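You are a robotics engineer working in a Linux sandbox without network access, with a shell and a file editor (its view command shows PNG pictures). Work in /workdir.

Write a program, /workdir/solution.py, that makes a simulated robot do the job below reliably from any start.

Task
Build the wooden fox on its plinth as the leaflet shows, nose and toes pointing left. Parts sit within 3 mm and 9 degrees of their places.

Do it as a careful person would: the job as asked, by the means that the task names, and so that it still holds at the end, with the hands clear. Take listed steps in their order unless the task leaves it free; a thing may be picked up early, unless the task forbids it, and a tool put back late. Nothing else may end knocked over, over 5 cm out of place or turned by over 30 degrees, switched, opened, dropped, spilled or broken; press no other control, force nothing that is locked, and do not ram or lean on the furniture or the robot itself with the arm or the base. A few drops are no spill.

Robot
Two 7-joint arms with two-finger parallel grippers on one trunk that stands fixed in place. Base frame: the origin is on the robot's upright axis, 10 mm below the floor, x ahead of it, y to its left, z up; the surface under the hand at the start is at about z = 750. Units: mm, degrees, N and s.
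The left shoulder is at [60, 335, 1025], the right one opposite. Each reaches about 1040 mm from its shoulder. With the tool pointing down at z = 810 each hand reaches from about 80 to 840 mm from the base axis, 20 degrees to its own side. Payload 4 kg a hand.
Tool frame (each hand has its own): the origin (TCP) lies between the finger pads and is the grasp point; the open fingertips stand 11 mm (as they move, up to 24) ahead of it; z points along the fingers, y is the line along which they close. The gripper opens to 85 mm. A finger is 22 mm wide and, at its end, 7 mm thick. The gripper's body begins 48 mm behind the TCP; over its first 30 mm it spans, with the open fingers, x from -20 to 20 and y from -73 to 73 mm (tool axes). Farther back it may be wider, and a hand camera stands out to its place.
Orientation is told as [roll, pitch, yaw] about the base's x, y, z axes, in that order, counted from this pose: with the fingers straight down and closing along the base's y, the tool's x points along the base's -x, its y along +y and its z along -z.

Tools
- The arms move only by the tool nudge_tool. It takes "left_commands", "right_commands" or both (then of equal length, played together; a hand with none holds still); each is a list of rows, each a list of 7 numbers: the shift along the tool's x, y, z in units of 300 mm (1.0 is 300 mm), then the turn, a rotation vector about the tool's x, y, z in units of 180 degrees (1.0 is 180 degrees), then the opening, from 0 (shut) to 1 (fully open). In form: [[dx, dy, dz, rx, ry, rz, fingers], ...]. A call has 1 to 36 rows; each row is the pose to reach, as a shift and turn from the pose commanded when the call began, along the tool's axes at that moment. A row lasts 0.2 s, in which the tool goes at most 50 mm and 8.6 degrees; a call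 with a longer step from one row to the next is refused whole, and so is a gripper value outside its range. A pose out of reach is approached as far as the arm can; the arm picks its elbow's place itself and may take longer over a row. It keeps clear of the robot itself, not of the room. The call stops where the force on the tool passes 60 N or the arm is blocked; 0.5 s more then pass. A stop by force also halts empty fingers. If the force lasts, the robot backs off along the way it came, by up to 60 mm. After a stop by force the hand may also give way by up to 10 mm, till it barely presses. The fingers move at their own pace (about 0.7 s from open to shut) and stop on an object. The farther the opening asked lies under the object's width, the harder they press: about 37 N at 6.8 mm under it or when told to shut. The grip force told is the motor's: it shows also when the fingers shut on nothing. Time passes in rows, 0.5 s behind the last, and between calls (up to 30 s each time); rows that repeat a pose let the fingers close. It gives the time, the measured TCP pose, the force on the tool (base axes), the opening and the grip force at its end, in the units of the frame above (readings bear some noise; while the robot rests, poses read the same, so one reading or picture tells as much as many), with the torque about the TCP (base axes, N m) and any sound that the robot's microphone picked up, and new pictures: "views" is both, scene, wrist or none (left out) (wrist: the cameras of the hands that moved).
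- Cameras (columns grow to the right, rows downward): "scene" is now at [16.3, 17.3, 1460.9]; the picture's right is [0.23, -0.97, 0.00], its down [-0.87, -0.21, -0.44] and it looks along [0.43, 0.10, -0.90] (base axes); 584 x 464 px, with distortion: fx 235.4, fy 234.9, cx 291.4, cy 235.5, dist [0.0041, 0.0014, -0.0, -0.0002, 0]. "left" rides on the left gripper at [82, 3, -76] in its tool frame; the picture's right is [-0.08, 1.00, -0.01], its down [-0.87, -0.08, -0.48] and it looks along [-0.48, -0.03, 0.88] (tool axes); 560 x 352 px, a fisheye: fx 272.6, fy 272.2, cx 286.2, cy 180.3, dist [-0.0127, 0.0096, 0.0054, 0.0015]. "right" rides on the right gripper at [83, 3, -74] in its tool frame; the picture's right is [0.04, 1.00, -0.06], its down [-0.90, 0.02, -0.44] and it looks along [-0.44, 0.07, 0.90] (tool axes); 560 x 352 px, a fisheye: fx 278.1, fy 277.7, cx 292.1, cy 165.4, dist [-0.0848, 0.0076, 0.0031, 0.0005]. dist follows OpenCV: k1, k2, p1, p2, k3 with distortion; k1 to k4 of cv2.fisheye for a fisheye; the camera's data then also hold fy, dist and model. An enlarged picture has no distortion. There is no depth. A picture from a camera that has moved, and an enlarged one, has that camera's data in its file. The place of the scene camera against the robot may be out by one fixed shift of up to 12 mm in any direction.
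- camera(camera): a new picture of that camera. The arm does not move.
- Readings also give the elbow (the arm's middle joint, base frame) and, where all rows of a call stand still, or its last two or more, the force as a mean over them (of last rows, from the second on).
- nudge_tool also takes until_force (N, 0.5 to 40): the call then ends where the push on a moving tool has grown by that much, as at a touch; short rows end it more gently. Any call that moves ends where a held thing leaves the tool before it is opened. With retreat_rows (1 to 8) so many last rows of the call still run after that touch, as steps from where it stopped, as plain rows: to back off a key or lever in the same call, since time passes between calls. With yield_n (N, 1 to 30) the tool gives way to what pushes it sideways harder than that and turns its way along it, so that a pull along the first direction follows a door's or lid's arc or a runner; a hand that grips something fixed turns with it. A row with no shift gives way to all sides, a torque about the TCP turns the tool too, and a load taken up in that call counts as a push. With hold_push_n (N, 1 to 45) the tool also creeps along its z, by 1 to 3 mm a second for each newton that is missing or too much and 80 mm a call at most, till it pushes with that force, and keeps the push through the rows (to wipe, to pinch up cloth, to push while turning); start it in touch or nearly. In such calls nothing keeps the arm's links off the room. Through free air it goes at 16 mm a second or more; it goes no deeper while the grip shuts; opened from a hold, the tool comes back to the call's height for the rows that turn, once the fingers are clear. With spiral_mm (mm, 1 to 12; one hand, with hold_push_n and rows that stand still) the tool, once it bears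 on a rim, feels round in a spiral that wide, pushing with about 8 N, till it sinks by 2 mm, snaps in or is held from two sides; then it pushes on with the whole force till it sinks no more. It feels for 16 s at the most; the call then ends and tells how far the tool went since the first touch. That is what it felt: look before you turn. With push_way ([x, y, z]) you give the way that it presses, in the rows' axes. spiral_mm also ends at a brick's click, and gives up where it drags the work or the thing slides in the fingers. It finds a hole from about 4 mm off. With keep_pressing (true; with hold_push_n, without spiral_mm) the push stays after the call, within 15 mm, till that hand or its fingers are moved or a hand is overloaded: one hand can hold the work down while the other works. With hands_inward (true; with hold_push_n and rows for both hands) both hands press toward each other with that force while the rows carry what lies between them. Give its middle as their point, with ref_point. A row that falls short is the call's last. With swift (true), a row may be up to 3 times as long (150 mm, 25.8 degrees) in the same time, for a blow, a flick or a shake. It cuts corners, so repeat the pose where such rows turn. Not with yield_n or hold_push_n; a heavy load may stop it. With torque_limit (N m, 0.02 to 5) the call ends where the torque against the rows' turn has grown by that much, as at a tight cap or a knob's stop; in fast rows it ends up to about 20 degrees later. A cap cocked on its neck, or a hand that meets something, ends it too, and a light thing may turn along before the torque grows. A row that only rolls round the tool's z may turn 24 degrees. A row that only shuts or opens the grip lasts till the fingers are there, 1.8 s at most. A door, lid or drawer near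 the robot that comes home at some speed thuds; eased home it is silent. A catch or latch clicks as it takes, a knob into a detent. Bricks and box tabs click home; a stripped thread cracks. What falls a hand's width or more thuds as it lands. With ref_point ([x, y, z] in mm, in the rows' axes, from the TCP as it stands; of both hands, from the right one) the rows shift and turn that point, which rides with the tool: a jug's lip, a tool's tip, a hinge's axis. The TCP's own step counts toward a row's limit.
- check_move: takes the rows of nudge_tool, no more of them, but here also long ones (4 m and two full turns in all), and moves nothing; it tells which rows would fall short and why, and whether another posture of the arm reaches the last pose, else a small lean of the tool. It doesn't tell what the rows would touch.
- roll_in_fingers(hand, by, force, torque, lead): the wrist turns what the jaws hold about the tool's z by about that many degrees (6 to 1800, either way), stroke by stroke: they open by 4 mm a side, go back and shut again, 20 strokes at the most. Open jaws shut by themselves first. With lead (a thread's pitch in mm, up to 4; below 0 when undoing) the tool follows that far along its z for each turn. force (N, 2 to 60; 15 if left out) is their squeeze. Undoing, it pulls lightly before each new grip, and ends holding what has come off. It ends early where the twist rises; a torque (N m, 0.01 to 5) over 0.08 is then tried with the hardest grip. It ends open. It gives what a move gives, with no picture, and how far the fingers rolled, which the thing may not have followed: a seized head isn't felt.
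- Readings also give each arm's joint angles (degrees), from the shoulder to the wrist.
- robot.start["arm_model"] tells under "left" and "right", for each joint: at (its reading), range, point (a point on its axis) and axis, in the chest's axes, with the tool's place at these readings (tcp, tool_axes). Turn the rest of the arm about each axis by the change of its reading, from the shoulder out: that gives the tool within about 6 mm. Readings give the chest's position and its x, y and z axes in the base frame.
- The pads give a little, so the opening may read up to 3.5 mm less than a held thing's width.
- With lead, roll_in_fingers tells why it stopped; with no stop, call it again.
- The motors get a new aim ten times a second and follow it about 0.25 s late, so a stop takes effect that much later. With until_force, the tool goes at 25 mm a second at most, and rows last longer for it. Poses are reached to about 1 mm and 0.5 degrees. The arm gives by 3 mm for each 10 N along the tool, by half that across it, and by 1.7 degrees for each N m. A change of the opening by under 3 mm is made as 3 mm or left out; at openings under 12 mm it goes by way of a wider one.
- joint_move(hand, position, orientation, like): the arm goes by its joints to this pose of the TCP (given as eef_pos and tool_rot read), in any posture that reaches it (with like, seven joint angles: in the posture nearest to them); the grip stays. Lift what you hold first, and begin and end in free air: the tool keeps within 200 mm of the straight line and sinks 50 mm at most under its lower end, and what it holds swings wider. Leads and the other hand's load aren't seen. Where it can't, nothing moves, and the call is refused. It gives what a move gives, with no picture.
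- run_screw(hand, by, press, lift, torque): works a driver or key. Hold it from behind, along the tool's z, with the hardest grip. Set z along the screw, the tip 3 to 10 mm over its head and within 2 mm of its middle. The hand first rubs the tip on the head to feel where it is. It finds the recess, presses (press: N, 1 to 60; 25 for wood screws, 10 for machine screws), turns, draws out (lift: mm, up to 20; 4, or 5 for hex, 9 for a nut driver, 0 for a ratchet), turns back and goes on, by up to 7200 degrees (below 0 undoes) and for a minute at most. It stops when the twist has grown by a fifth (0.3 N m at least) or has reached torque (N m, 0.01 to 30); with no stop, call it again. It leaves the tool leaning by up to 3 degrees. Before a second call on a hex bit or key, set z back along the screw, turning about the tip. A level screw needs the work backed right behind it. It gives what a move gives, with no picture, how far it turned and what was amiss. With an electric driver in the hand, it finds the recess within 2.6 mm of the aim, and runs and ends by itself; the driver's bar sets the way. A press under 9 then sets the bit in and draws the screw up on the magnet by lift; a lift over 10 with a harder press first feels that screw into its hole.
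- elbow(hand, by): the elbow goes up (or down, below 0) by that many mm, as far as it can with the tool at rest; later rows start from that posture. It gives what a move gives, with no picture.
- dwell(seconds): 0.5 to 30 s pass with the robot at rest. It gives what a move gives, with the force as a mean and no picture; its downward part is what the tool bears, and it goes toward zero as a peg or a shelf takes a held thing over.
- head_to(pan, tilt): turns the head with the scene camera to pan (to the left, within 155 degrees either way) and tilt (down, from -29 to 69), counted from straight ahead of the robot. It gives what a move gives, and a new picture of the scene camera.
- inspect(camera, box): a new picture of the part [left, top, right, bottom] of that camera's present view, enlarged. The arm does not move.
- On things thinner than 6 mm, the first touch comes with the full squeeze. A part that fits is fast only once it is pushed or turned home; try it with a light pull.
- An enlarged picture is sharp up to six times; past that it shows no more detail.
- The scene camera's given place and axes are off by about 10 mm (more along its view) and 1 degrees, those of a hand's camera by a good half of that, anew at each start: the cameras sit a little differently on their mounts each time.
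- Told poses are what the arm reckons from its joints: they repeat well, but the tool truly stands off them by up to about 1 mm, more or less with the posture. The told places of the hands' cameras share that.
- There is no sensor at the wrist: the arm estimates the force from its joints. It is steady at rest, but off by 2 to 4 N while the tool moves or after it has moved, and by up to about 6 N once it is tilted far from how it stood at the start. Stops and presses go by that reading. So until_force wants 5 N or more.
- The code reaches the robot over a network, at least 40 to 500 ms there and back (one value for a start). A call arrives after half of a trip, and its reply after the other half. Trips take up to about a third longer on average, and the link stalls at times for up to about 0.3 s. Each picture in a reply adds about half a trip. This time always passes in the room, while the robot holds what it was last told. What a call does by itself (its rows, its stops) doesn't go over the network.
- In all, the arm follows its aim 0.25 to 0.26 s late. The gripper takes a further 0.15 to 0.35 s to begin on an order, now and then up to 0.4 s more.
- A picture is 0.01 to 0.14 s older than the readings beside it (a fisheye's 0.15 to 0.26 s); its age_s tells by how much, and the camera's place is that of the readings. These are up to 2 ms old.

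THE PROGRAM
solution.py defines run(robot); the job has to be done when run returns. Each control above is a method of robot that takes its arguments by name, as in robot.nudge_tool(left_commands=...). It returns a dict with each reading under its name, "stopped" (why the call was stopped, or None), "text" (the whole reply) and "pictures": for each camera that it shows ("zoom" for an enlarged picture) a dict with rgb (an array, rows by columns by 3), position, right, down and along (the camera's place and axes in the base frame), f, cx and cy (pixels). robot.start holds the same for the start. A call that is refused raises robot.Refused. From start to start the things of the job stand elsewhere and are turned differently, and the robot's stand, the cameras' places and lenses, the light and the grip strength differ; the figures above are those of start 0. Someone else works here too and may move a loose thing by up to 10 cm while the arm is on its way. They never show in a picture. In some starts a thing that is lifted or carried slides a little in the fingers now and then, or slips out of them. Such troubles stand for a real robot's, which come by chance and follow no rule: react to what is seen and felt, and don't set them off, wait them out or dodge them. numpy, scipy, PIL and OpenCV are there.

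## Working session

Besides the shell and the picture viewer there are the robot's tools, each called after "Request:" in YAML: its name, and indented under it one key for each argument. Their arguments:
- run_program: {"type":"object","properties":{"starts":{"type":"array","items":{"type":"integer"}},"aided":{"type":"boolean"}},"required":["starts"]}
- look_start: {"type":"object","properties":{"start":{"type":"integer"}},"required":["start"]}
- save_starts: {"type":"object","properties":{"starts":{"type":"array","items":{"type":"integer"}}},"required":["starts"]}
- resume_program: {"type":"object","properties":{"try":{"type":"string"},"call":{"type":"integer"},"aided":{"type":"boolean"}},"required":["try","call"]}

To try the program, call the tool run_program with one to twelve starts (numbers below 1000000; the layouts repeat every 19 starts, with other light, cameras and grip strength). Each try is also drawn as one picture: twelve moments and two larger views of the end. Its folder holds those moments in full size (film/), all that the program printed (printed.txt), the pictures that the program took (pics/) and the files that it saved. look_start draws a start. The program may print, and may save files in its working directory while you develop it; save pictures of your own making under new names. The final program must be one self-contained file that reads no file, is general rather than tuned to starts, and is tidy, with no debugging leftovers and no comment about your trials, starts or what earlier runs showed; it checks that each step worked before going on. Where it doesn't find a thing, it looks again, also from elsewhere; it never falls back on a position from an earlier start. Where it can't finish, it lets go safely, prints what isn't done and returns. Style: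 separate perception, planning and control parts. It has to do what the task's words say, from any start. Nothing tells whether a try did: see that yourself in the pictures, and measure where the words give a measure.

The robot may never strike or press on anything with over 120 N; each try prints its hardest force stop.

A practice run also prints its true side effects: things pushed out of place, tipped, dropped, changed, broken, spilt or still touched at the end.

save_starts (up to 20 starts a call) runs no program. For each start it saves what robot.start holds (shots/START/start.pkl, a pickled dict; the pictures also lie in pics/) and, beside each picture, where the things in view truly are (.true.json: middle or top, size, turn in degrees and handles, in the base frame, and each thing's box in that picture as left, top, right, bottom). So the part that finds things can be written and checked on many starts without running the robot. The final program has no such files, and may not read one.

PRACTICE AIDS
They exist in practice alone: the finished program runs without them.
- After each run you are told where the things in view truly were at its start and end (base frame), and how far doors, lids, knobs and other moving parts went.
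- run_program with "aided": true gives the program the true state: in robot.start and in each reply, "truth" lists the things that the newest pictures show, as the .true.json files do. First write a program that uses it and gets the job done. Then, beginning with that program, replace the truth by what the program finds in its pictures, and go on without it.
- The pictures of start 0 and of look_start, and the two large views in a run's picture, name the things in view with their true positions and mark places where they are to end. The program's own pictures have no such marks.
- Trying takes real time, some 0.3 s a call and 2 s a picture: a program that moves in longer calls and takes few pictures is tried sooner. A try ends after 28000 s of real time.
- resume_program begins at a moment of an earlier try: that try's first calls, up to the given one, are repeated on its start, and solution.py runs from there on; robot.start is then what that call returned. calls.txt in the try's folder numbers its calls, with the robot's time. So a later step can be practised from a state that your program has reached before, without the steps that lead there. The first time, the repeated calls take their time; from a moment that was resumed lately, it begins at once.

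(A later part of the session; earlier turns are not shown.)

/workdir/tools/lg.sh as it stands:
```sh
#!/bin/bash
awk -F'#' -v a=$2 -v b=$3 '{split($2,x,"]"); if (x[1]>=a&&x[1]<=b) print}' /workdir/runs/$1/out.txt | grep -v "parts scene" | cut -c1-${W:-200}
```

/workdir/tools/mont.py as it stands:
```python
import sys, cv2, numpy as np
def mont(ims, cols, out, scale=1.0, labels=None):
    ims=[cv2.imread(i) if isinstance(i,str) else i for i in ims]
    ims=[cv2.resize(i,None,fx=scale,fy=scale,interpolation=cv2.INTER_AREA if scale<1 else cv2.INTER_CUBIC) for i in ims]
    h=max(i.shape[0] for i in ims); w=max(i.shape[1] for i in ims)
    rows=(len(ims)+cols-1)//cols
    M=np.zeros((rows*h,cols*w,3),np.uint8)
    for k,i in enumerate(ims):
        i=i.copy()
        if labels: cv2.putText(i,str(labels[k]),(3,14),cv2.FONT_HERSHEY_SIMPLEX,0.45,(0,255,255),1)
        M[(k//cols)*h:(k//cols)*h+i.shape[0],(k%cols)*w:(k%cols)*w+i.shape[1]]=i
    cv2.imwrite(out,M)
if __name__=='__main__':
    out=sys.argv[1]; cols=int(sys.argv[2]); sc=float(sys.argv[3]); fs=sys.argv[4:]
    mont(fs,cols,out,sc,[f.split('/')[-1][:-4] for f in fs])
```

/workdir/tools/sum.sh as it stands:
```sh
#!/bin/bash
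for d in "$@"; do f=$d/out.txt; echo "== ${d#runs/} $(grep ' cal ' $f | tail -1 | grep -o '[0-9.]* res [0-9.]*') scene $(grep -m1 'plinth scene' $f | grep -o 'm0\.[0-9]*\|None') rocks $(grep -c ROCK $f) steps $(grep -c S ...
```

Request:
run_program:
  starts: [0,7,11,5,8,9]

```text
start 0: the program ran to its end; ended at 834 s after 457 calls; force stops 0; side effects: none; picture: runs/017_start0/film.png
truly, at the start (base frame, mm): black paw middle [346.0, -57.0, 773.0], turned 174.0 degrees; black paw middle [355.0, 143.0, 773.0], turned 83.0 degrees; black paw middle [468.0, -150.0, 773.0], turned -28.0 degrees; black paw middle [322.0, -102.0, 773.0], turned 135.0 degrees; foreleg block middle [385.0, 366.0, 775.0], turned 68.0 degrees; foreleg block middle [334.0, 295.0, 775.0], turned -75.0 degrees; thigh block middle [566.0, -254.0, 775.0], turned -23.0 degrees; thigh block middle [320.0, 36.0, 775.0], turned 94.0 degrees; chest block middle [507.0, 398.0, 773.0], turned -150.0 degrees; haunch block middle [627.0, 67.0, 773.0], turned -56.0 degrees; back block middle [597.0, 313.0, 767.0], turned -125.0 degrees; neck block middle [542.0, -209.0, 773.0], turned -120.0 degrees; fox head middle [427.0, -297.0, 775.0], turned 155.0 degrees; fox ear middle [512.0, 276.0, 773.0], turned 79.0 degrees; fox ear middle [469.0, -348.0, 773.0], turned 110.0 degrees; tail block middle [411.0, 104.0, 780.0], turned -78.0 degrees
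truly, at the end (base frame, mm): black paw middle [531.0, 49.0, 791.0], turned -91.0 degrees; black paw middle [497.0, -25.0, 791.0], turned -91.0 degrees; black paw middle [530.0, -25.0, 791.0], turned -91.0 degrees; black paw middle [498.0, 49.0, 791.0], turned -91.0 degrees; foreleg block middle [498.0, 44.0, 815.0], turned 89.0 degrees; foreleg block middle [531.0, 44.0, 815.0], turned 89.0 degrees; thigh block middle [497.0, -27.0, 815.0], turned -91.0 degrees; thigh block middle [530.0, -28.0, 815.0], turned -91.0 degrees; chest block middle [515.0, 38.0, 839.0], turned -91.0 degrees; haunch block middle [514.0, -25.0, 839.0], turned -91.0 degrees; back block middle [514.0, 5.0, 855.0], turned 89.0 degrees; neck block middle [515.0, 56.0, 861.0], turned -91.0 degrees; fox head middle [515.0, 70.0, 886.0], turned -91.0 degrees; fox ear middle [503.0, 58.0, 910.0], turned -91.0 degrees; fox ear middle [527.0, 58.0, 910.0], turned 89.0 degrees; tail block middle [514.0, -45.0, 869.0], turned -91.0 degrees
built 17 t 834.1 wall 880

start 7: the program ran to its end; ended at 2860 s after 1460 calls; force stops 0; side effects: none; picture: runs/017_start7/film.png
truly, at the start (base frame, mm): black paw middle [378.0, -26.0, 769.0], turned 70.0 degrees; black paw middle [364.0, 192.0, 769.0], turned 7.0 degrees; black paw middle [479.0, -144.0, 769.0], turned 153.0 degrees; black paw middle [333.0, -102.0, 769.0], turned -91.0 degrees; foreleg block middle [475.0, 355.0, 771.0], turned 72.0 degrees; foreleg block middle [341.0, -160.0, 771.0], turned 52.0 degrees; thigh block middle [505.0, -366.0, 771.0], turned -110.0 degrees; thigh block middle [418.0, -132.0, 771.0], turned -121.0 degrees; chest block middle [632.0, -14.0, 769.0], turned -24.0 degrees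; haunch block middle [515.0, 244.0, 769.0], turned 11.0 degrees; back block middle [646.0, 126.0, 763.0], turned 112.0 degrees; neck block middle [453.0, 116.0, 769.0], turned -57.0 degrees; fox head middle [653.0, -299.0, 771.0], turned -129.0 degrees; fox ear middle [304.0, 72.0, 753.0], turned -45.0 degrees; fox ear middle [419.0, -292.0, 769.0], turned 38.0 degrees; tail block middle [565.0, -217.0, 777.0], turned -114.0 degrees
truly, at the end (base frame, mm): black paw middle [517.0, 23.0, 788.0], turned -90.0 degrees; black paw middle [517.0, -53.0, 788.0], turned -90.0 degrees; black paw middle [551.0, -53.0, 788.0], turned -90.0 degrees; black paw middle [551.0, 23.0, 788.0], turned -90.0 degrees; foreleg block middle [517.0, 18.0, 813.0], turned 90.0 degrees; foreleg block middle [552.0, 18.0, 813.0], turned -90.0 degrees; thigh block middle [517.0, -55.0, 813.0], turned -90.0 degrees; thigh block middle [551.0, -56.0, 813.0], turned -90.0 degrees; chest block middle [534.0, 12.0, 837.0], turned -90.0 degrees; haunch block middle [534.0, -53.0, 837.0], turned -91.0 degrees; back block middle [534.0, -22.0, 854.0], turned 89.0 degrees; neck block middle [535.0, 30.0, 860.0], turned -90.0 degrees; fox head middle [535.0, 46.0, 885.0], turned -90.0 degrees; fox ear middle [522.0, 33.0, 910.0], turned 90.0 degrees; fox ear middle [547.0, 33.0, 910.0], turned -90.0 degrees; tail block middle [534.0, -73.0, 868.0], turned -90.0 degrees
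built 0 t 2860.1 wall 2664

start 11: the program ran to its end; ended at 413 s after 220 calls; force stops 0; side effects: none; picture: runs/017_start11/film.png
truly, at the start (base frame, mm): black paw middle [314.0, -90.0, 764.0], turned -86.0 degrees; black paw middle [292.0, 483.0, 746.0], turned 180.0 degrees; black paw middle [246.0, -170.0, 764.0], turned 8.0 degrees; black paw middle [266.0, -242.0, 764.0], turned 126.0 degrees; foreleg block middle [300.0, 427.0, 766.0], turned -120.0 degrees; foreleg block middle [309.0, 495.0, 757.0], turned 2.0 degrees; thigh block middle [510.0, -233.0, 766.0], turned 112.0 degrees; thigh block middle [284.0, 125.0, 766.0], turned 15.0 degrees; chest block middle [362.0, 319.0, 764.0], turned 51.0 degrees; haunch block middle [306.0, -168.0, 764.0], turned 75.0 degrees; back block middle [498.0, 311.0, 757.0], turned -41.0 degrees; neck block middle [234.0, 335.0, 764.0], turned 135.0 degrees; fox head middle [537.0, 190.0, 766.0], turned -6.0 degrees; fox ear middle [189.0, 168.0, 744.0], turned 95.0 degrees; fox ear middle [446.0, -246.0, 764.0], turned 153.0 degrees; tail block middle [455.0, -111.0, 772.0], turned 32.0 degrees
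truly, at the end (base frame, mm): black paw middle [454.0, 133.0, 784.0], turned -90.0 degrees; black paw middle [292.0, 483.0, 746.0], turned 180.0 degrees; black paw middle [417.0, 133.0, 784.0], turned -90.0 degrees; black paw middle [454.0, 50.0, 784.0], turned -90.0 degrees; foreleg block middle [300.0, 427.0, 766.0], turned -120.0 degrees; foreleg block middle [309.0, 495.0, 757.0], turned 2.0 degrees; thigh block middle [510.0, -233.0, 766.0], turned 112.0 degrees; thigh block middle [284.0, 125.0, 766.0], turned 15.0 degrees; chest block middle [362.0, 319.0, 764.0], turned 51.0 degrees; haunch block middle [306.0, -168.0, 764.0], turned 75.0 degrees; back block middle [498.0, 311.0, 757.0], turned -41.0 degrees; neck block middle [234.0, 335.0, 764.0], turned 135.0 degrees; fox head middle [537.0, 190.0, 766.0], turned -6.0 degrees; fox ear middle [189.0, 168.0, 744.0], turned 95.0 degrees; fox ear middle [446.0, -246.0, 764.0], turned 153.0 degrees; tail block middle [455.0, -111.0, 772.0], turned 32.0 degrees
built 3 t 413.2 wall 424

start 5: the program ran to its end; ended at 731 s after 452 calls; force stops 0; side effects: none; picture: runs/017_start5/film.png
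truly, at the start (base frame, mm): black paw middle [401.0, -6.0, 774.0], turned 125.0 degrees; black paw middle [375.0, -144.0, 774.0], turned 25.0 degrees; black paw middle [495.0, -152.0, 774.0], turned 27.0 degrees; black paw middle [377.0, -240.0, 774.0], turned -145.0 degrees; foreleg block middle [327.0, 249.0, 776.0], turned 86.0 degrees; foreleg block middle [353.0, -8.0, 776.0], turned -120.0 degrees; thigh block middle [422.0, -392.0, 776.0], turned 120.0 degrees; thigh block middle [600.0, -424.0, 776.0], turned 116.0 degrees; chest block middle [542.0, 363.0, 771.0], turned 95.0 degrees; haunch block middle [592.0, -316.0, 774.0], turned 93.0 degrees; back block middle [621.0, 196.0, 767.0], turned 30.0 degrees; neck block middle [476.0, 233.0, 774.0], turned 86.0 degrees; fox head middle [668.0, 130.0, 776.0], turned -169.0 degrees; fox ear middle [447.0, 120.0, 774.0], turned -16.0 degrees; fox ear middle [590.0, -383.0, 774.0], turned -166.0 degrees; tail block middle [619.0, -246.0, 782.0], turned -24.0 degrees
truly, at the end (base frame, mm): black paw middle [546.0, 2.0, 795.0], turned -85.0 degrees; black paw middle [553.0, -82.0, 795.0], turned -85.0 degrees; black paw middle [591.0, -78.0, 795.0], turned -85.0 degrees; black paw middle [583.0, 6.0, 795.0], turned -85.0 degrees; foreleg block middle [546.0, -3.0, 822.0], turned 95.0 degrees; foreleg block middle [584.0, 1.0, 822.0], turned 95.0 degrees; thigh block middle [554.0, -84.0, 822.0], turned -85.0 degrees; thigh block middle [592.0, -81.0, 822.0], turned -85.0 degrees; chest block middle [566.0, -7.0, 849.0], turned -85.0 degrees; haunch block middle [572.0, -79.0, 849.0], turned -85.0 degrees; back block middle [569.0, -45.0, 868.0], turned 95.0 degrees; neck block middle [565.0, 12.0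, 875.0], turned -85.0 degrees; fox head middle [563.0, 29.0, 902.0], turned -85.0 degrees; fox ear middle [551.0, 13.0, 929.0], turned -84.0 degrees; fox ear middle [578.0, 16.0, 929.0], turned 96.0 degrees; tail block middle [575.0, -102.0, 883.0], turned -85.0 degrees
built 17 t 730.7 wall 787

start 8: the program ran to its end; ended at 781 s after 505 calls; force stops 0; side effects: none; picture: runs/017_start8/film.png
truly, at the start (base frame, mm): black paw middle [532.0, 251.0, 757.0], turned -158.0 degrees; black paw middle [449.0, 182.0, 757.0], turned -105.0 degrees; black paw middle [516.0, -68.0, 757.0], turned 169.0 degrees; black paw middle [528.0, -152.0, 757.0], turned 123.0 degrees; foreleg block middle [429.0, 121.0, 750.0], turned 91.0 degrees; foreleg block middle [516.0, 115.0, 759.0], turned 49.0 degrees; thigh block middle [511.0, -222.0, 759.0], turned 74.0 degrees; thigh block middle [549.0, -124.0, 759.0], turned -14.0 degrees; chest block middle [604.0, 319.0, 757.0], turned -17.0 degrees; haunch block middle [630.0, -256.0, 757.0], turned 53.0 degrees; back block middle [704.0, 300.0, 751.0], turned 51.0 degrees; neck block middle [411.0, 451.0, 757.0], turned 82.0 degrees; fox head middle [735.0, 142.0, 759.0], turned -15.0 degrees; fox ear middle [517.0, 368.0, 757.0], turned -92.0 degrees; fox ear middle [765.0, -132.0, 757.0], turned 177.0 degrees; tail block middle [685.0, -79.0, 765.0], turned -142.0 degrees
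truly, at the end (base frame, mm): black paw middle [676.0, 74.0, 776.0], turned -83.0 degrees; black paw middle [667.0, 149.0, 776.0], turned -84.0 degrees; black paw middle [633.0, 145.0, 776.0], turned -83.0 degrees; black paw middle [642.0, 70.0, 776.0], turned -83.0 degrees; foreleg block middle [634.0, 140.0, 800.0], turned -83.0 degrees; foreleg block middle [668.0, 144.0, 800.0], turned 97.0 degrees; thigh block middle [642.0, 68.0, 800.0], turned -83.0 degrees; thigh block middle [676.0, 72.0, 800.0], turned -83.0 degrees; chest block middle [652.0, 137.0, 825.0], turned -84.0 degrees; haunch block middle [659.0, 73.0, 825.0], turned -83.0 degrees; back block middle [656.0, 103.0, 841.0], turned 96.0 degrees; neck block middle [650.0, 154.0, 847.0], turned -84.0 degrees; fox head middle [649.0, 169.0, 872.0], turned -83.0 degrees; fox ear middle [662.0, 158.0, 896.0], turned -83.0 degrees; fox ear middle [638.0, 155.0, 896.0], turned -84.0 degrees; tail block middle [662.0, 52.0, 855.0], turned -83.0 degrees
built 17 t 780.5 wall 863

start 9: the program ran to its end; ended at 755 s after 431 calls; force stops 0; side effects: none; picture: runs/017_start9/film.png
truly, at the start (base frame, mm): black paw middle [302.0, 359.0, 763.0], turned -155.0 degrees; black paw middle [317.0, 303.0, 763.0], turned -63.0 degrees; black paw middle [325.0, -78.0, 763.0], turned -158.0 degrees; black paw middle [458.0, -128.0, 763.0], turned 118.0 degrees; foreleg block middle [284.0, 142.0, 756.0], turned -81.0 degrees; foreleg block middle [464.0, 172.0, 765.0], turned -104.0 degrees; thigh block middle [394.0, -329.0, 765.0], turned -64.0 degrees; thigh block middle [331.0, -306.0, 765.0], turned -147.0 degrees; chest block middle [311.0, 32.0, 763.0], turned 20.0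 degrees; haunch block middle [471.0, -310.0, 763.0], turned -37.0 degrees; back block middle [569.0, 175.0, 756.0], turned -167.0 degrees; neck block middle [519.0, -192.0, 763.0], turned -160.0 degrees; fox head middle [641.0, 77.0, 759.0], turned 165.0 degrees; fox ear middle [380.0, 84.0, 763.0], turned -142.0 degrees; fox ear middle [438.0, -385.0, 763.0], turned 100.0 degrees; tail block middle [382.0, 274.0, 771.0], turned 91.0 degrees
truly, at the end (base frame, mm): black paw middle [525.0, -43.0, 782.0], turned -88.0 degrees; black paw middle [485.0, 35.0, 782.0], turned -88.0 degrees; black paw middle [489.0, -45.0, 782.0], turned -88.0 degrees; black paw middle [521.0, 36.0, 782.0], turned -88.0 degrees; foreleg block middle [486.0, 30.0, 808.0], turned 92.0 degrees; foreleg block middle [522.0, 32.0, 808.0], turned -87.0 degrees; thigh block middle [525.0, -46.0, 808.0], turned -87.0 degrees; thigh block middle [489.0, -47.0, 808.0], turned -87.0 degrees; chest block middle [504.0, 25.0, 834.0], turned -88.0 degrees; haunch block middle [507.0, -44.0, 834.0], turned -88.0 degrees; back block middle [506.0, -11.0, 852.0], turned 92.0 degrees; neck block middle [503.0, 44.0, 858.0], turned -88.0 degrees; fox head middle [502.0, 60.0, 884.0], turned -88.0 degrees; fox ear middle [516.0, 47.0, 910.0], turned 92.0 degrees; fox ear middle [490.0, 46.0, 910.0], turned -87.0 degrees; tail block middle [508.0, -65.0, 866.0], turned -88.0 degrees
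built 17 t 754.7 wall 808
```

```bash
cd /workdir; tools/sum.sh runs/017*
```

```text
== 017_start0 0.9273 res 0.53 scene m0.66 rocks 2 steps 17 looks 21 reviews 1 elbows 26 [834 880 #457] END
== 017_start11 1.0376 res 0.59 scene m0.64 rocks 0 steps 16 looks 17 reviews 0 elbows 4 [413 424 #220] END
12  the fingers did not get round the paw  #142 #149 #156 #163
== 017_start5 1.0553 res 0.59 scene m0.73 rocks 1 steps 17 looks 22 reviews 1 elbows 16 [731 787 #452] END
== 017_start7 0.955 res 0.54 scene m0.69 rocks 3 steps 29 looks 317 reviews 1 elbows 62 [2860 2664 #1460] END
1  no way was found to take the paw  #625
10  no paw is to be seen  #712 #831 #902 #999
== 017_start8 0.9418 res 0.56 scene m0.77 rocks 1 steps 20 looks 24 reviews 2 elbows 19 [780 863 #505] END
1  the thigh under it is not seen in its place  #245
== 017_start9 0.9992 res 0.5 scene m0.65 rocks 0 steps 17 looks 21 reviews 1 elbows 18 [755 808 #431] END
```

```bash
cd /workdir && export W=190; grep -A14 REVIEW runs/017_start7/out.txt | cut -c1-150; echo; tools/lg.sh 017_start11 128 142; echo; tools/lg.sh 017_start8 243 246; n=$(grep -A3 REVIEW runs/017_start7/out.txt | grep -m1 plinth | grep -o '#[0-9]*' | tr -d '#'); python3 tools/mont.py tmp/a.png 3 0.6 runs/017_start7/o0$n* runs/017_start11/o013[5-9]* runs/017_start8/o0245*
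```

```text
[748 814 #490] REVIEW
[751 818 #492] plinth right plinth@[534.8 11.4 757.7] yaw -90.0 tilt 1.5 m0.63 p0.69 s0.50
[751 818 #492]  plinth slide [ 0.5 -7.2 2.9]
[754 820 #494]  locate None miss None
[757 822 #496]  locate back@[534.6 -21.7 845.6] yaw -90.6 tilt 0.2 m0.80 p1.00 s0.87 miss [-6.64 -1.39 0.36 -0.06 0.09 -0.59]
[760 824 #498]  locate back@[534.7 -21.6 846.1] yaw -90.5 tilt 0.1 m0.74 p1.00 s0.82 miss [-6.66 -1.35 0.88 -0.32 -0.12 -0.53]
[764 826 #500]  locate None miss None
[766 828 #502]  locate None miss None
[770 830 #504]  locate ear@[547.6 33.1 895.2] yaw -89.4 tilt 0.2 m0.86 p0.97 s1.00 miss [-8.14 0.42 0.1 -0.22 0.16 0.12]
[772 832 #506]  locate None miss None
[775 834 #508]  locate None miss None
[778 836 #510]  locate ear@[522.7 33.1 895.4] yaw -89.5 tilt 0.3 m0.85 p0.97 s1.00 miss [-7.69 -0.36 0.73 -0.21 0.18 0.27]
[781 838 #512]  locate head@[535.2 31.9 868.5] yaw -89.8 tilt 0.1 m0.58 p0.84 s0.70 miss [-7.41 -0.28 1.12 -0.19 -0.02 0.05]
[784 840 #514]  locate head@[534.8 31.7 867.8] yaw -89.8 tilt 0.6 m0.63 p0.83 s0.67 miss [-7.21 -0.68 0.47 0.45 -0.33 0.08]
[787 842 #516]  locate head@[535.5 32. 867.9] yaw -89.7 tilt 0.5 m0.58 p0.91 s0.72 miss [-7.48 0.01 0.49 -0.52 -0.4 0.12]

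[238 249 #128]  locate paw@[453.8 4.3 810.9] yaw -90.1 tilt 0.3 m0.75 p0.87 s1.00 miss [ 0.13 0.16 0.25 -0.04 0.17 0.06]
[245 255 #131]  feel [ 0.27 -0.35 0.28] F [0.0, 0.2, 2.6] q [ 70 54 52 91 -36 61 -99]
[245 257 #132]  locate paw@[453.6 44.8 767.4] yaw -90.1 tilt 0.2 m0.74 p0.97 s0.91 miss [ 0.04 -0.15 0.02 -0.04 -0.06 0.02]
[248 259 #133]  fingers 23.5 23.5 0.0 F [0.1, 0.2, 2.2]
[249 261 #135]  locate paw@[453.2 44.8 767.3] yaw -90.0 tilt 0.2 m0.88 p0.80 s0.92 miss [-0.06 -0.31 -0.05 0.09 -0.36 0.11]
[249 261 #135]  BUILT paw [ 0.07 -0.69 -0.52 -0.08 -0.19 0.07]
[249 261 #135] STEP paw (80, -18)
[249 261 #135]  plan ('left', 'paw@[287.6 466.7 746.2] yaw 179.1 tilt 90.0 m0.57 p0.77 s1.00', ([-14., 17., 23., -79., 24., 45.]), (39.3), 48, ([281., 12., 755., 74., 62., 62.]))
[255 266 #137]  parts left foreleg@[308.5 494.2 738.3] yaw 2.0 tilt 0.0 m0.95 p0.97 s1.00; paw@[286.4 465.5 746.1] yaw -180.0 tilt 90.0 m0.79 p0.93 s0.93; foreleg@[299.9 426.6 746.9] yaw -12
[255 266 #137]  plan ('left', 'paw@[286.4 465.5 746.1] yaw -180.0 tilt 90.0 m0.79 p0.93 s0.93', ([-14., 17., 23., -79., 24., 45.]), (39.3), 48, ([281., 12., 755., 74., 62., 62.]))
[260 269 #139]  locate paw@[286.3 465.4 746.3] yaw -179.7 tilt 90.1 m0.91 p0.82 s0.56 miss [ 0.1 0.23 -0.05 0.07 0.28 -0.04]
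[262 271 #140]  feel STOP [0.66 0.79 4.08] F [-0.1, 0.6, 3.3] q [-14 40 31 123 -31 42 23]
[264 274 #141]  fingers 48.3 48.5 0.1 F [-0.3, 0.8, 2.8]
[265 275 #142] TROUBLE the fingers did not get round the paw
[265 275 #142] STEP paw (80, -18)
[265 276 #142]  plan ('left', 'paw@[286.4 465.5 746.1] yaw -180.0 tilt 90.0 m0.79 p0.93 s0.93', ([-14., 17., 23., -79., 24., 45.]), (39.3), 48, ([281., 12., 755., 74., 62., 62.]))

[370 404 #244]  locate plinth@[651.3 136.2 741.5] yaw -83.4 tilt 0.2 m0.91 p0.94 s0.37 miss [ 6.61 0.45 -0.45 -0.2 0.02 -0.04]
[370 404 #244]  plinth slide [ 1.2 -6.5 -0.5]
[370 404 #244]  locate thigh@[642. 66.6 782.4] yaw -83.5 tilt 0.4 m0.93 p1.00 s0.97 miss [-6.67 -0.43 -0.22 0.13 0.31 -0.25]
[370 405 #245]  locate thigh@[676.3 70.2 782.1] yaw -83.1 tilt 0.3 m0.89 p0.99 s0.97 miss [-6.92 0.28 -1.21 -0.15 0.44 0.36]
[370 405 #245] TROUBLE the thigh under it is not seen in its place
[370 405 #245] STEP haunch (80, 0)
```

View /workdir/tmp/a.png

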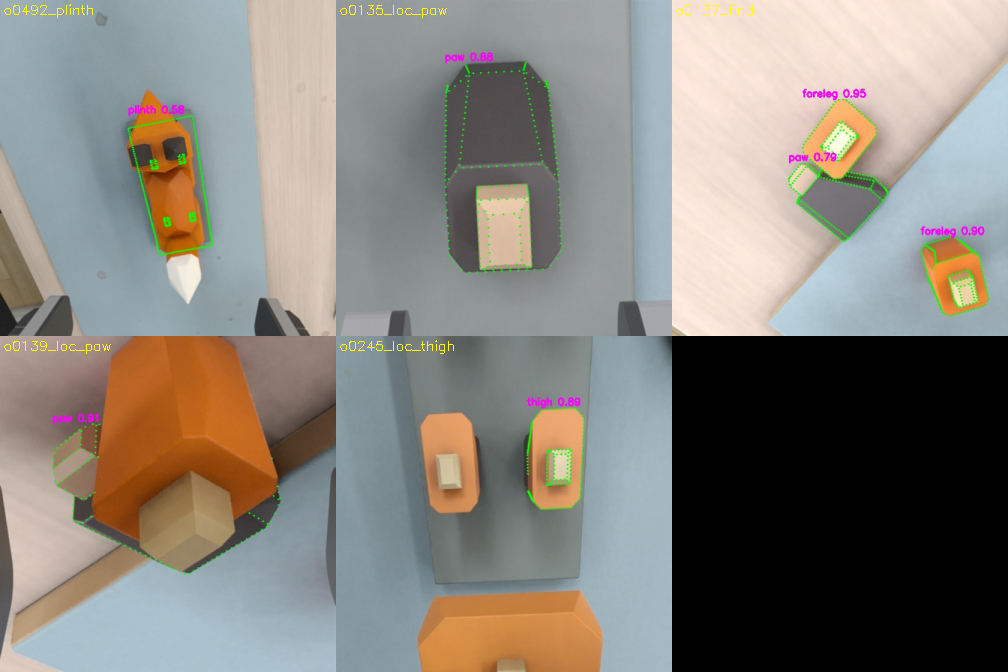

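```bash
cd /workdir && wc -l src/*.py && cat src/50_job.py
```

```text
   26 src/00_head.py
   73 src/10_poses.py
  188 src/11_solids.py
  101 src/20_views.py
  216 src/21_fitting.py
  149 src/22_bench.py
  155 src/23_detect.py
   77 src/30_kinematics.py
  361 src/31_planner.py
  179 src/40_control.py
  351 src/50_job.py
 1876 total


# ======================================================================================
# The job
# ======================================================================================

# Roll of the hand, distance and sideways angle of the views by which a hand's camera is trued.
PLINTH_VIEWS = [(130, 290, 0), (45, 250, 30), (45, 250, -30), (-45, 250, -30), (-45, 250, 30), (-130, 190, 0)]

# Roll of the hand and sideways angle of the views that are tried in turn when a look tells too little.
OTHER_VIEWS = [(90, 0), (0, 25), (-90, 0), (135, -25), (45, 0), (-45, 25), (-135, -25)]


def measure_bench(rig, arms, pan):
    """Finds board and plinth, and trues the cameras on the plinth. Returns the scene view and the bench."""
    def sighted(view, guesses):
        plinth = sight_plinth(view, guesses)
        if plinth:
            seen = inv(view.frame) @ plinth.pose
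            sightings.append((view, pose(seen[:3, :3], seen[:3, 3] / plinth.shape.scale)))
            bench.plinth = calibrate(sightings, touches)
        return bool(plinth)

    for arm in arms:
        arm.park()
    picture = rig.call("head_to", pan=pan, tilt=55)["pictures"]["scene"]
    overview = View(picture, Camera("scene", picture))
    bench, sightings, touches = Bench(overview), [], {}
    for arm in arms:
        way, found = (1 if arm.roll > 0 else -1), 0
        for roll, distance, aside in PLINTH_VIEWS:
            centre = bench.plinth.centre
            lookout = arm.lookout(centre, distance, arm.kinematics.above(centre, way * roll), 20, aside)
            arm.cruise(arm.kinematics.sweep(arm.tool, bench.drawn_in(lookout), arm.roll))
            view = arm.look(bench.plinth.surroundings(15 if found else 70))
            if not found:
                bench.adopt_colours(view, overview.camera)
            found += sighted(view, [bench.plinth] if found else bench.plinth_guesses(view))
        if found < 2:
            raise Trouble(f"the {arm.side} camera does not find the plinth")
        touches[arm.camera] = arm.probe(np.r_[bench.plinth.centre[:2], bench.plinth.solids[0].corners[:, 2].max()])
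        bench.plinth = calibrate(sightings, touches)
        arm.park()
    view = rig.zoom(overview.camera, overview.frame, bench.plinth.surroundings(50))
    sighted(view, bench.plinth_guesses(view))
    return overview, Bench(overview, bench.plinth)


class Builder:
    def __init__(self, robot):
        self.rig = Rig(robot)
        self.arms = {side: Arm(self.rig, side) for side in ("left", "right")}
        self.steps = leaflet()
        self.other_views = cycle(OTHER_VIEWS)
        self.overview = self.bench = self.world = self.planner = self.taken_from = None
        self.fox_in_doubt = self.fox_reviewed = False

    def set_up(self):
        for pan in (0, 15, -15):
            try:
                self.overview, self.bench = measure_bench(self.rig, self.arms.values(), pan)
            except Trouble as trouble:
                print(trouble)
                continue
            self.world = World(self.bench)
            self.planner = Planner(self.world, {side: arm.kinematics for side, arm in self.arms.items()})
            return
        raise Trouble("the plinth was not found")

    def nearest_arm(self, point):
        return min(self.arms.values(), key=lambda arm: norm(arm.kinematics.shoulder - point))

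    def travel(self, arm, goal):
        for other in self.arms.values():
            if other is not arm:
                other.park()
        arm.cruise(self.planner.route(arm.side, arm.aim, arm.roll, goal, max(arm.width, arm.opening), arm.held))

    def face(self, arm, point, distance, rotation, aside=0):
        """Brings the empty hand's camera to bear on the point."""
        lookout = self.bench.drawn_in(arm.lookout(point, distance, rotation, aside=aside), margin=(5, 60))
        self.travel(arm, self.planner.raised(arm.side, lookout, arm.opening))

    # ---- finding loose parts ----

    def parts_in(self, view):
        world = self.world
        return Finder(view, list(world.shapes.values()), self.bench, world.built.values(), world.loose).parts()

    def survey(self):
        """Looks over the whole table with the scene camera, tile by tile."""
        for arm in self.arms.values():
            arm.park()
        covers, found = [solid for arm in self.arms.values() for solid in arm.solids], []
        for middle in self.bench.grid(2, 5):
            points = apply(self.bench.frame, middle + block((-160, 160), (-190, 190), (0,)))
            found += self.parts_in(self.rig.zoom(self.overview.camera, self.overview.frame, points, covers))
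        self.world.loose = distinct(self.world.loose + sorted(found, key=lambda thing: -thing.match * thing.seen))

    def look_round(self, arm, point, rotation):
        arm.opening = 85
        self.face(arm, point, 300, rotation)
        self.world.note(self.parts_in(arm.look(disc(point, 125))))

    def seek(self, step):
        """Looks for the step's part with the scene camera, and then from close by with the hands' cameras."""
        self.survey()
        roll, _ = next(self.other_views)
        points = apply(self.bench.frame, self.bench.grid(3, 8))
        for point in sorted(points, key=lambda point: self.bench.beyond_board(point) > 90):
            if not self.world.candidates(step):
                arm = self.nearest_arm(point)
                with suppress(Trouble):
                    self.look_round(arm, point, arm.kinematics.above(point, roll))
        if not self.world.candidates(step):
            raise Trouble(f"no {step.name} is to be seen")

    def choose(self, step):
        """The next plan for the step, made on a close look by the hand that is to carry it out.
        None if that look finds the part in its place."""
        world, found, arm = self.world, [], None
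        for looks in range(9):
            if not world.candidates(step):
                self.seek(step)
            things = sorted(world.candidates(step), key=lambda thing: thing not in found)
            plan = self.planner.next_move(things, step)
            thing, aside = plan.thing if plan else things[-1], 0
            unclear = thing in found and thing.match < GOOD_MATCH and looks < 5
            if plan:
                rotation = pointing_down(thing.pose @ plan.grasp.tool)
                if thing in found and arm.side == plan.side and not unclear:
                    if looks > 1 or gap(pose(rotation), pose(pointing_down(arm.tool)))[1] < 45:
                        return plan
            arm = self.arms[plan.side] if plan else self.nearest_arm(thing.centre)
            arm.opening = plan.opening if plan else 85
            if unclear or looks > 3 or not plan:
                roll, aside = next(self.other_views)
                rotation = arm.kinematics.above(thing.centre, roll)
            self.face(arm, thing.centre, 180, rotation, aside)
            found = self.parts_in(arm.look(disc(thing.centre, thing.shape.radius + 40)))
            world.forget(thing)
            world.note(found)
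            for thing in found:
                if world.in_place(thing, step):
                    return world.build_in(thing, step)
        raise Trouble(f"no way was found to take the {step.name}")

    # ---- checking the fox ----

    def confirm(self, arm, step, thing):
        """Whether the part shows in its place, from where the hand is or else from either side."""
        rotation = pointing_down(arm.tool)
        for aside in (0, 35, -35):
            if aside:
                self.face(arm, thing.centre, 170, rotation, aside)
            seen = locate(arm.look(thing.surroundings(10)), thing.unsure(0.6, 1), self.world.others(thing))
            if seen and self.world.in_place(seen, step):
                self.world.forget(thing)
                self.world.build_in(seen, step)
                return True
        return False

    def review(self):
        """Looks anew at the plinth and at those built parts on which nothing stands."""
        world, centre = self.world, self.bench.plinth.centre
        arm = self.nearest_arm(centre)
        arm.opening = 85
        rotation = arm.kinematics.above(centre, np.clip(arm.roll, -130, 130))
        self.face(arm, centre, 330, rotation)
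        view = arm.look(disc(centre, 190))
        plinth = sight_plinth(view, self.bench.plinth_guesses(view),
                              [thing.moved(inv(self.bench.plinth.pose)) for thing in world.built.values()])
        if plinth:
            world.follow(plinth)
        checked = []
        while step := next((top for top in world.tops() if top not in checked), None):
            checked.append(step)
            self.face(arm, world.built[step].centre, 170, rotation)
            if not self.confirm(arm, step, world.built[step]):
                world.doubt(step)
        self.fox_in_doubt, self.fox_reviewed = False, True

    def glance_at_fox(self, arm):
        """Looks past the held part whether the plinth has slid or the newest part has tipped."""
        world, plinth, held = self.world, self.bench.plinth, arm.held.moved(arm.tool)
        view = arm.look(np.vstack([thing.surroundings(10) for thing in world.fixed]))
        seen = locate(view, plinth.unsure((1, 1, 0.6), (0.2, 0.2, 0.6)), [held, *world.others(plinth)],
                      (5, 5, 1), (0.3, 0.3, 3))
        if seen and seen.seen > 0.3 and seen.edges > GOOD_MATCH:
            world.follow(seen)
        for step, thing in list(world.built.items())[-1:]:
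            seen = locate(view, thing.unsure(0.8, 1), [held, *world.others(thing)])
            if seen and seen.seen > 0.6 and seen.match > GOOD_MATCH and seen.tilt > 4 and not self.fox_reviewed:
                raise Trouble(f"the {step.name} has tipped")

    def seat_seen(self, arm, step):
        """Looks past the held part where the tenons for it stand."""
        world, held = self.world, arm.held.moved(arm.tool)
        view = arm.look(disc(world.drawn(step).pose[:3, 3], 50))
        supports = []
        for below, thing in zip_longest(step.supports, world.supports(step)):
            seen = locate(view, thing.unsure(0.8, (0.3, 0.3, 1)), [held, *world.others(thing)], 1.5, 2)
            sound = seen and (below is None or world.in_place(seen, below))
            if not sound and not self.fox_reviewed:
                raise Trouble(f"the {thing.shape.name} under it is not seen in its place")
            supports.append(seen if sound else thing)
        world.built.update(zip(step.supports, supports))
        return world.seat(step, supports)

    # ---- handling parts ----

    def pick(self, arm, plan):
        grasp, name = plan.grasp, plan.thing.shape.name
        arm.opening = plan.opening
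        nearest = apply(inv(grasp.tool), plan.thing.shape.corners)[:, 2].min()
        back = shift((nearest - fingertip(plan.opening) - 10) * Z)
        self.travel(arm, plan.thing.pose @ grasp.tool @ back)
        thing = locate(arm.look(plan.thing.surroundings(10)), plan.thing.unsure((0.4, 0.4, 0.6), (0.4, 0.4, 1)),
                       self.world.others(plan.thing))
        if thing is None or gap(thing.pose, plan.thing.pose)[0] > 4:
            self.world.note([thing] if thing else [])
            raise Trouble(f"the {name} is not where it was seen")
        tool = thing.pose @ grasp.tool
        arm.feel(shift(-1.5 * grasp.flush * Z) @ tool, 8)
        if gap(arm.tool, tool)[0] < 3:
            arm.set_fingers(grasp.width - 5 if grasp.flush else 0)
        if not arm.holding or not -5 < arm.width - grasp.width < 2.5:
            arm.set_fingers(plan.opening)
            arm.go([arm.aim @ back])
            raise Trouble(f"the fingers did not get round the {name}")
        self.world.forget(plan.thing)
        arm.held, self.taken_from = squeezed(thing.moved(inv(arm.tool)), grasp), thing.pose

    def in_hand(self, arm):
        """Looks how the part lies between the fingers now. Returns it at its pose in the room, or None."""
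        expected = arm.held.moved(arm.tool)
        view = arm.look(expected.surroundings(10))
        if not arm.holding:
            raise Trouble(f"the {expected.shape.name} has slipped out of the fingers")
        seen = locate(view, expected, self.world.others(), (4, 0.5, 4), (0.6, 10, 0.6), arm.tool[:3, :3])
        if seen:
            arm.held = seen.moved(inv(arm.tool)).unsure(*PLAY_IN_HAND)
        return seen

    def let_go(self, arm, spare):
        """Opens the fingers and draws back. Returns the part as it was left."""
        left = arm.held.moved(arm.tool)
        arm.set_fingers(arm.width + spare)
        arm.held = None
        self.world.note([left])
        arm.go([arm.kinematics.eased(arm.tool @ shift(-45 * Z))], rest=2)
        return left

    def lay(self, arm, place):
        """Sets the part down on the bench."""
        self.travel(arm, shift(25 * Z) @ place @ inv(arm.held.pose))
        self.in_hand(arm)
        arm.feel(shift(-1.5 * Z) @ place @ inv(arm.held.pose), 8)
        self.let_go(arm, 14)

    def offer(self, arm, step):
        """Brings the part beside its place, takes aim and pushes it onto its tenons. Tells whether it went home."""
        tool = self.world.drawn(step).pose @ inv(arm.held.pose)
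        beside = shift(25 * Z - (25 + arm.held.corners[:, 0].max()) * unit(tool[:3, 0] * [1, 1, 0])) @ tool
        self.travel(arm, self.planner.raised(arm.side, beside, arm.width, arm.held))
        self.glance_at_fox(arm)
        seat = self.seat_seen(arm, step)
        if not self.in_hand(arm):
            raise Trouble(f"the {step.name} does not lie in the fingers as it should")
        tool = seat @ inv(arm.held.pose)
        if self.planner.clearance(shift(2.5 * Z) @ tool, arm.width + 3, self.world.fixed) < -1:
            raise Trouble(f"the {step.name} has slid too far in the fingers")
        above = arm.kinematics.eased(shift((arm.tool[2, 3] - tool[2, 3]) * Z) @ tool)
        arm.go([above])
        seen = arm.push_home(tool) and self.in_hand(arm)
        if seen and self.world.in_place(seen, step):
            return True
        arm.go([shift(12 * Z) @ arm.tool, above], step=12)
        return False

    def insert(self, arm, step):
        """Sets the part into the fox, lets go and looks whether it stays there."""
        self.fox_in_doubt = True
        if not any(self.offer(arm, step) for _ in range(3)):
            raise Trouble(f"the {step.name} does not go home")
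        if not self.confirm(arm, step, self.let_go(arm, 7)):
            raise Trouble(f"the {step.name} is not seen in its place")
        self.fox_in_doubt = self.fox_reviewed = False

    def free_hands(self):
        """Puts back what a hand still holds, and looks for what has slipped out of one."""
        for arm in self.arms.values():
            if arm.held and arm.holding:
                self.lay(arm, self.taken_from)
            elif arm.held:
                arm.held, self.fox_in_doubt = None, True
                arm.set_fingers(arm.width)
                arm.go([arm.kinematics.eased(shift(50 * Z) @ arm.tool)])
                self.look_round(arm, np.r_[arm.tool[:2, 3], self.bench.height], pointing_down(arm.tool))
                self.survey()

    # ---- the steps in their order ----

    @property
    def open_steps(self):
        return [step for step in self.steps if not self.world or step not in self.world.built]

    def attempt(self):
        """Makes one move toward the first open step."""
        self.free_hands()
        if self.fox_in_doubt:
            self.review()
        step = self.open_steps[0]
        plan = self.choose(step)
        if plan:
            arm = self.arms[plan.side]
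            self.pick(arm, plan)
            if plan.place is None:
                self.insert(arm, step)
            else:
                self.lay(arm, plan.place)
        if not self.open_steps:
            self.review()

    def build(self, attempts=12):
        """Works through the steps till all are done or one has failed too often."""
        used = dict.fromkeys(self.steps, 0)
        while self.open_steps and used[self.open_steps[0]] < attempts:
            step = self.open_steps[0]
            used[step] += 1
            try:
                self.attempt()
            except Trouble as trouble:
                print(f"{step.name}: {trouble}")

    def withdraw(self):
        self.free_hands()
        for arm in self.arms.values():
            arm.park()


def run(robot):
    builder = Builder(robot)
    try:
        builder.set_up()
        builder.build()
        builder.withdraw()
    except Trouble as trouble:
        print(trouble)
    missing = ", ".join(step.name for step in builder.open_steps)
    print(f"Not done: {missing}." if missing else "The fox is built.")
```

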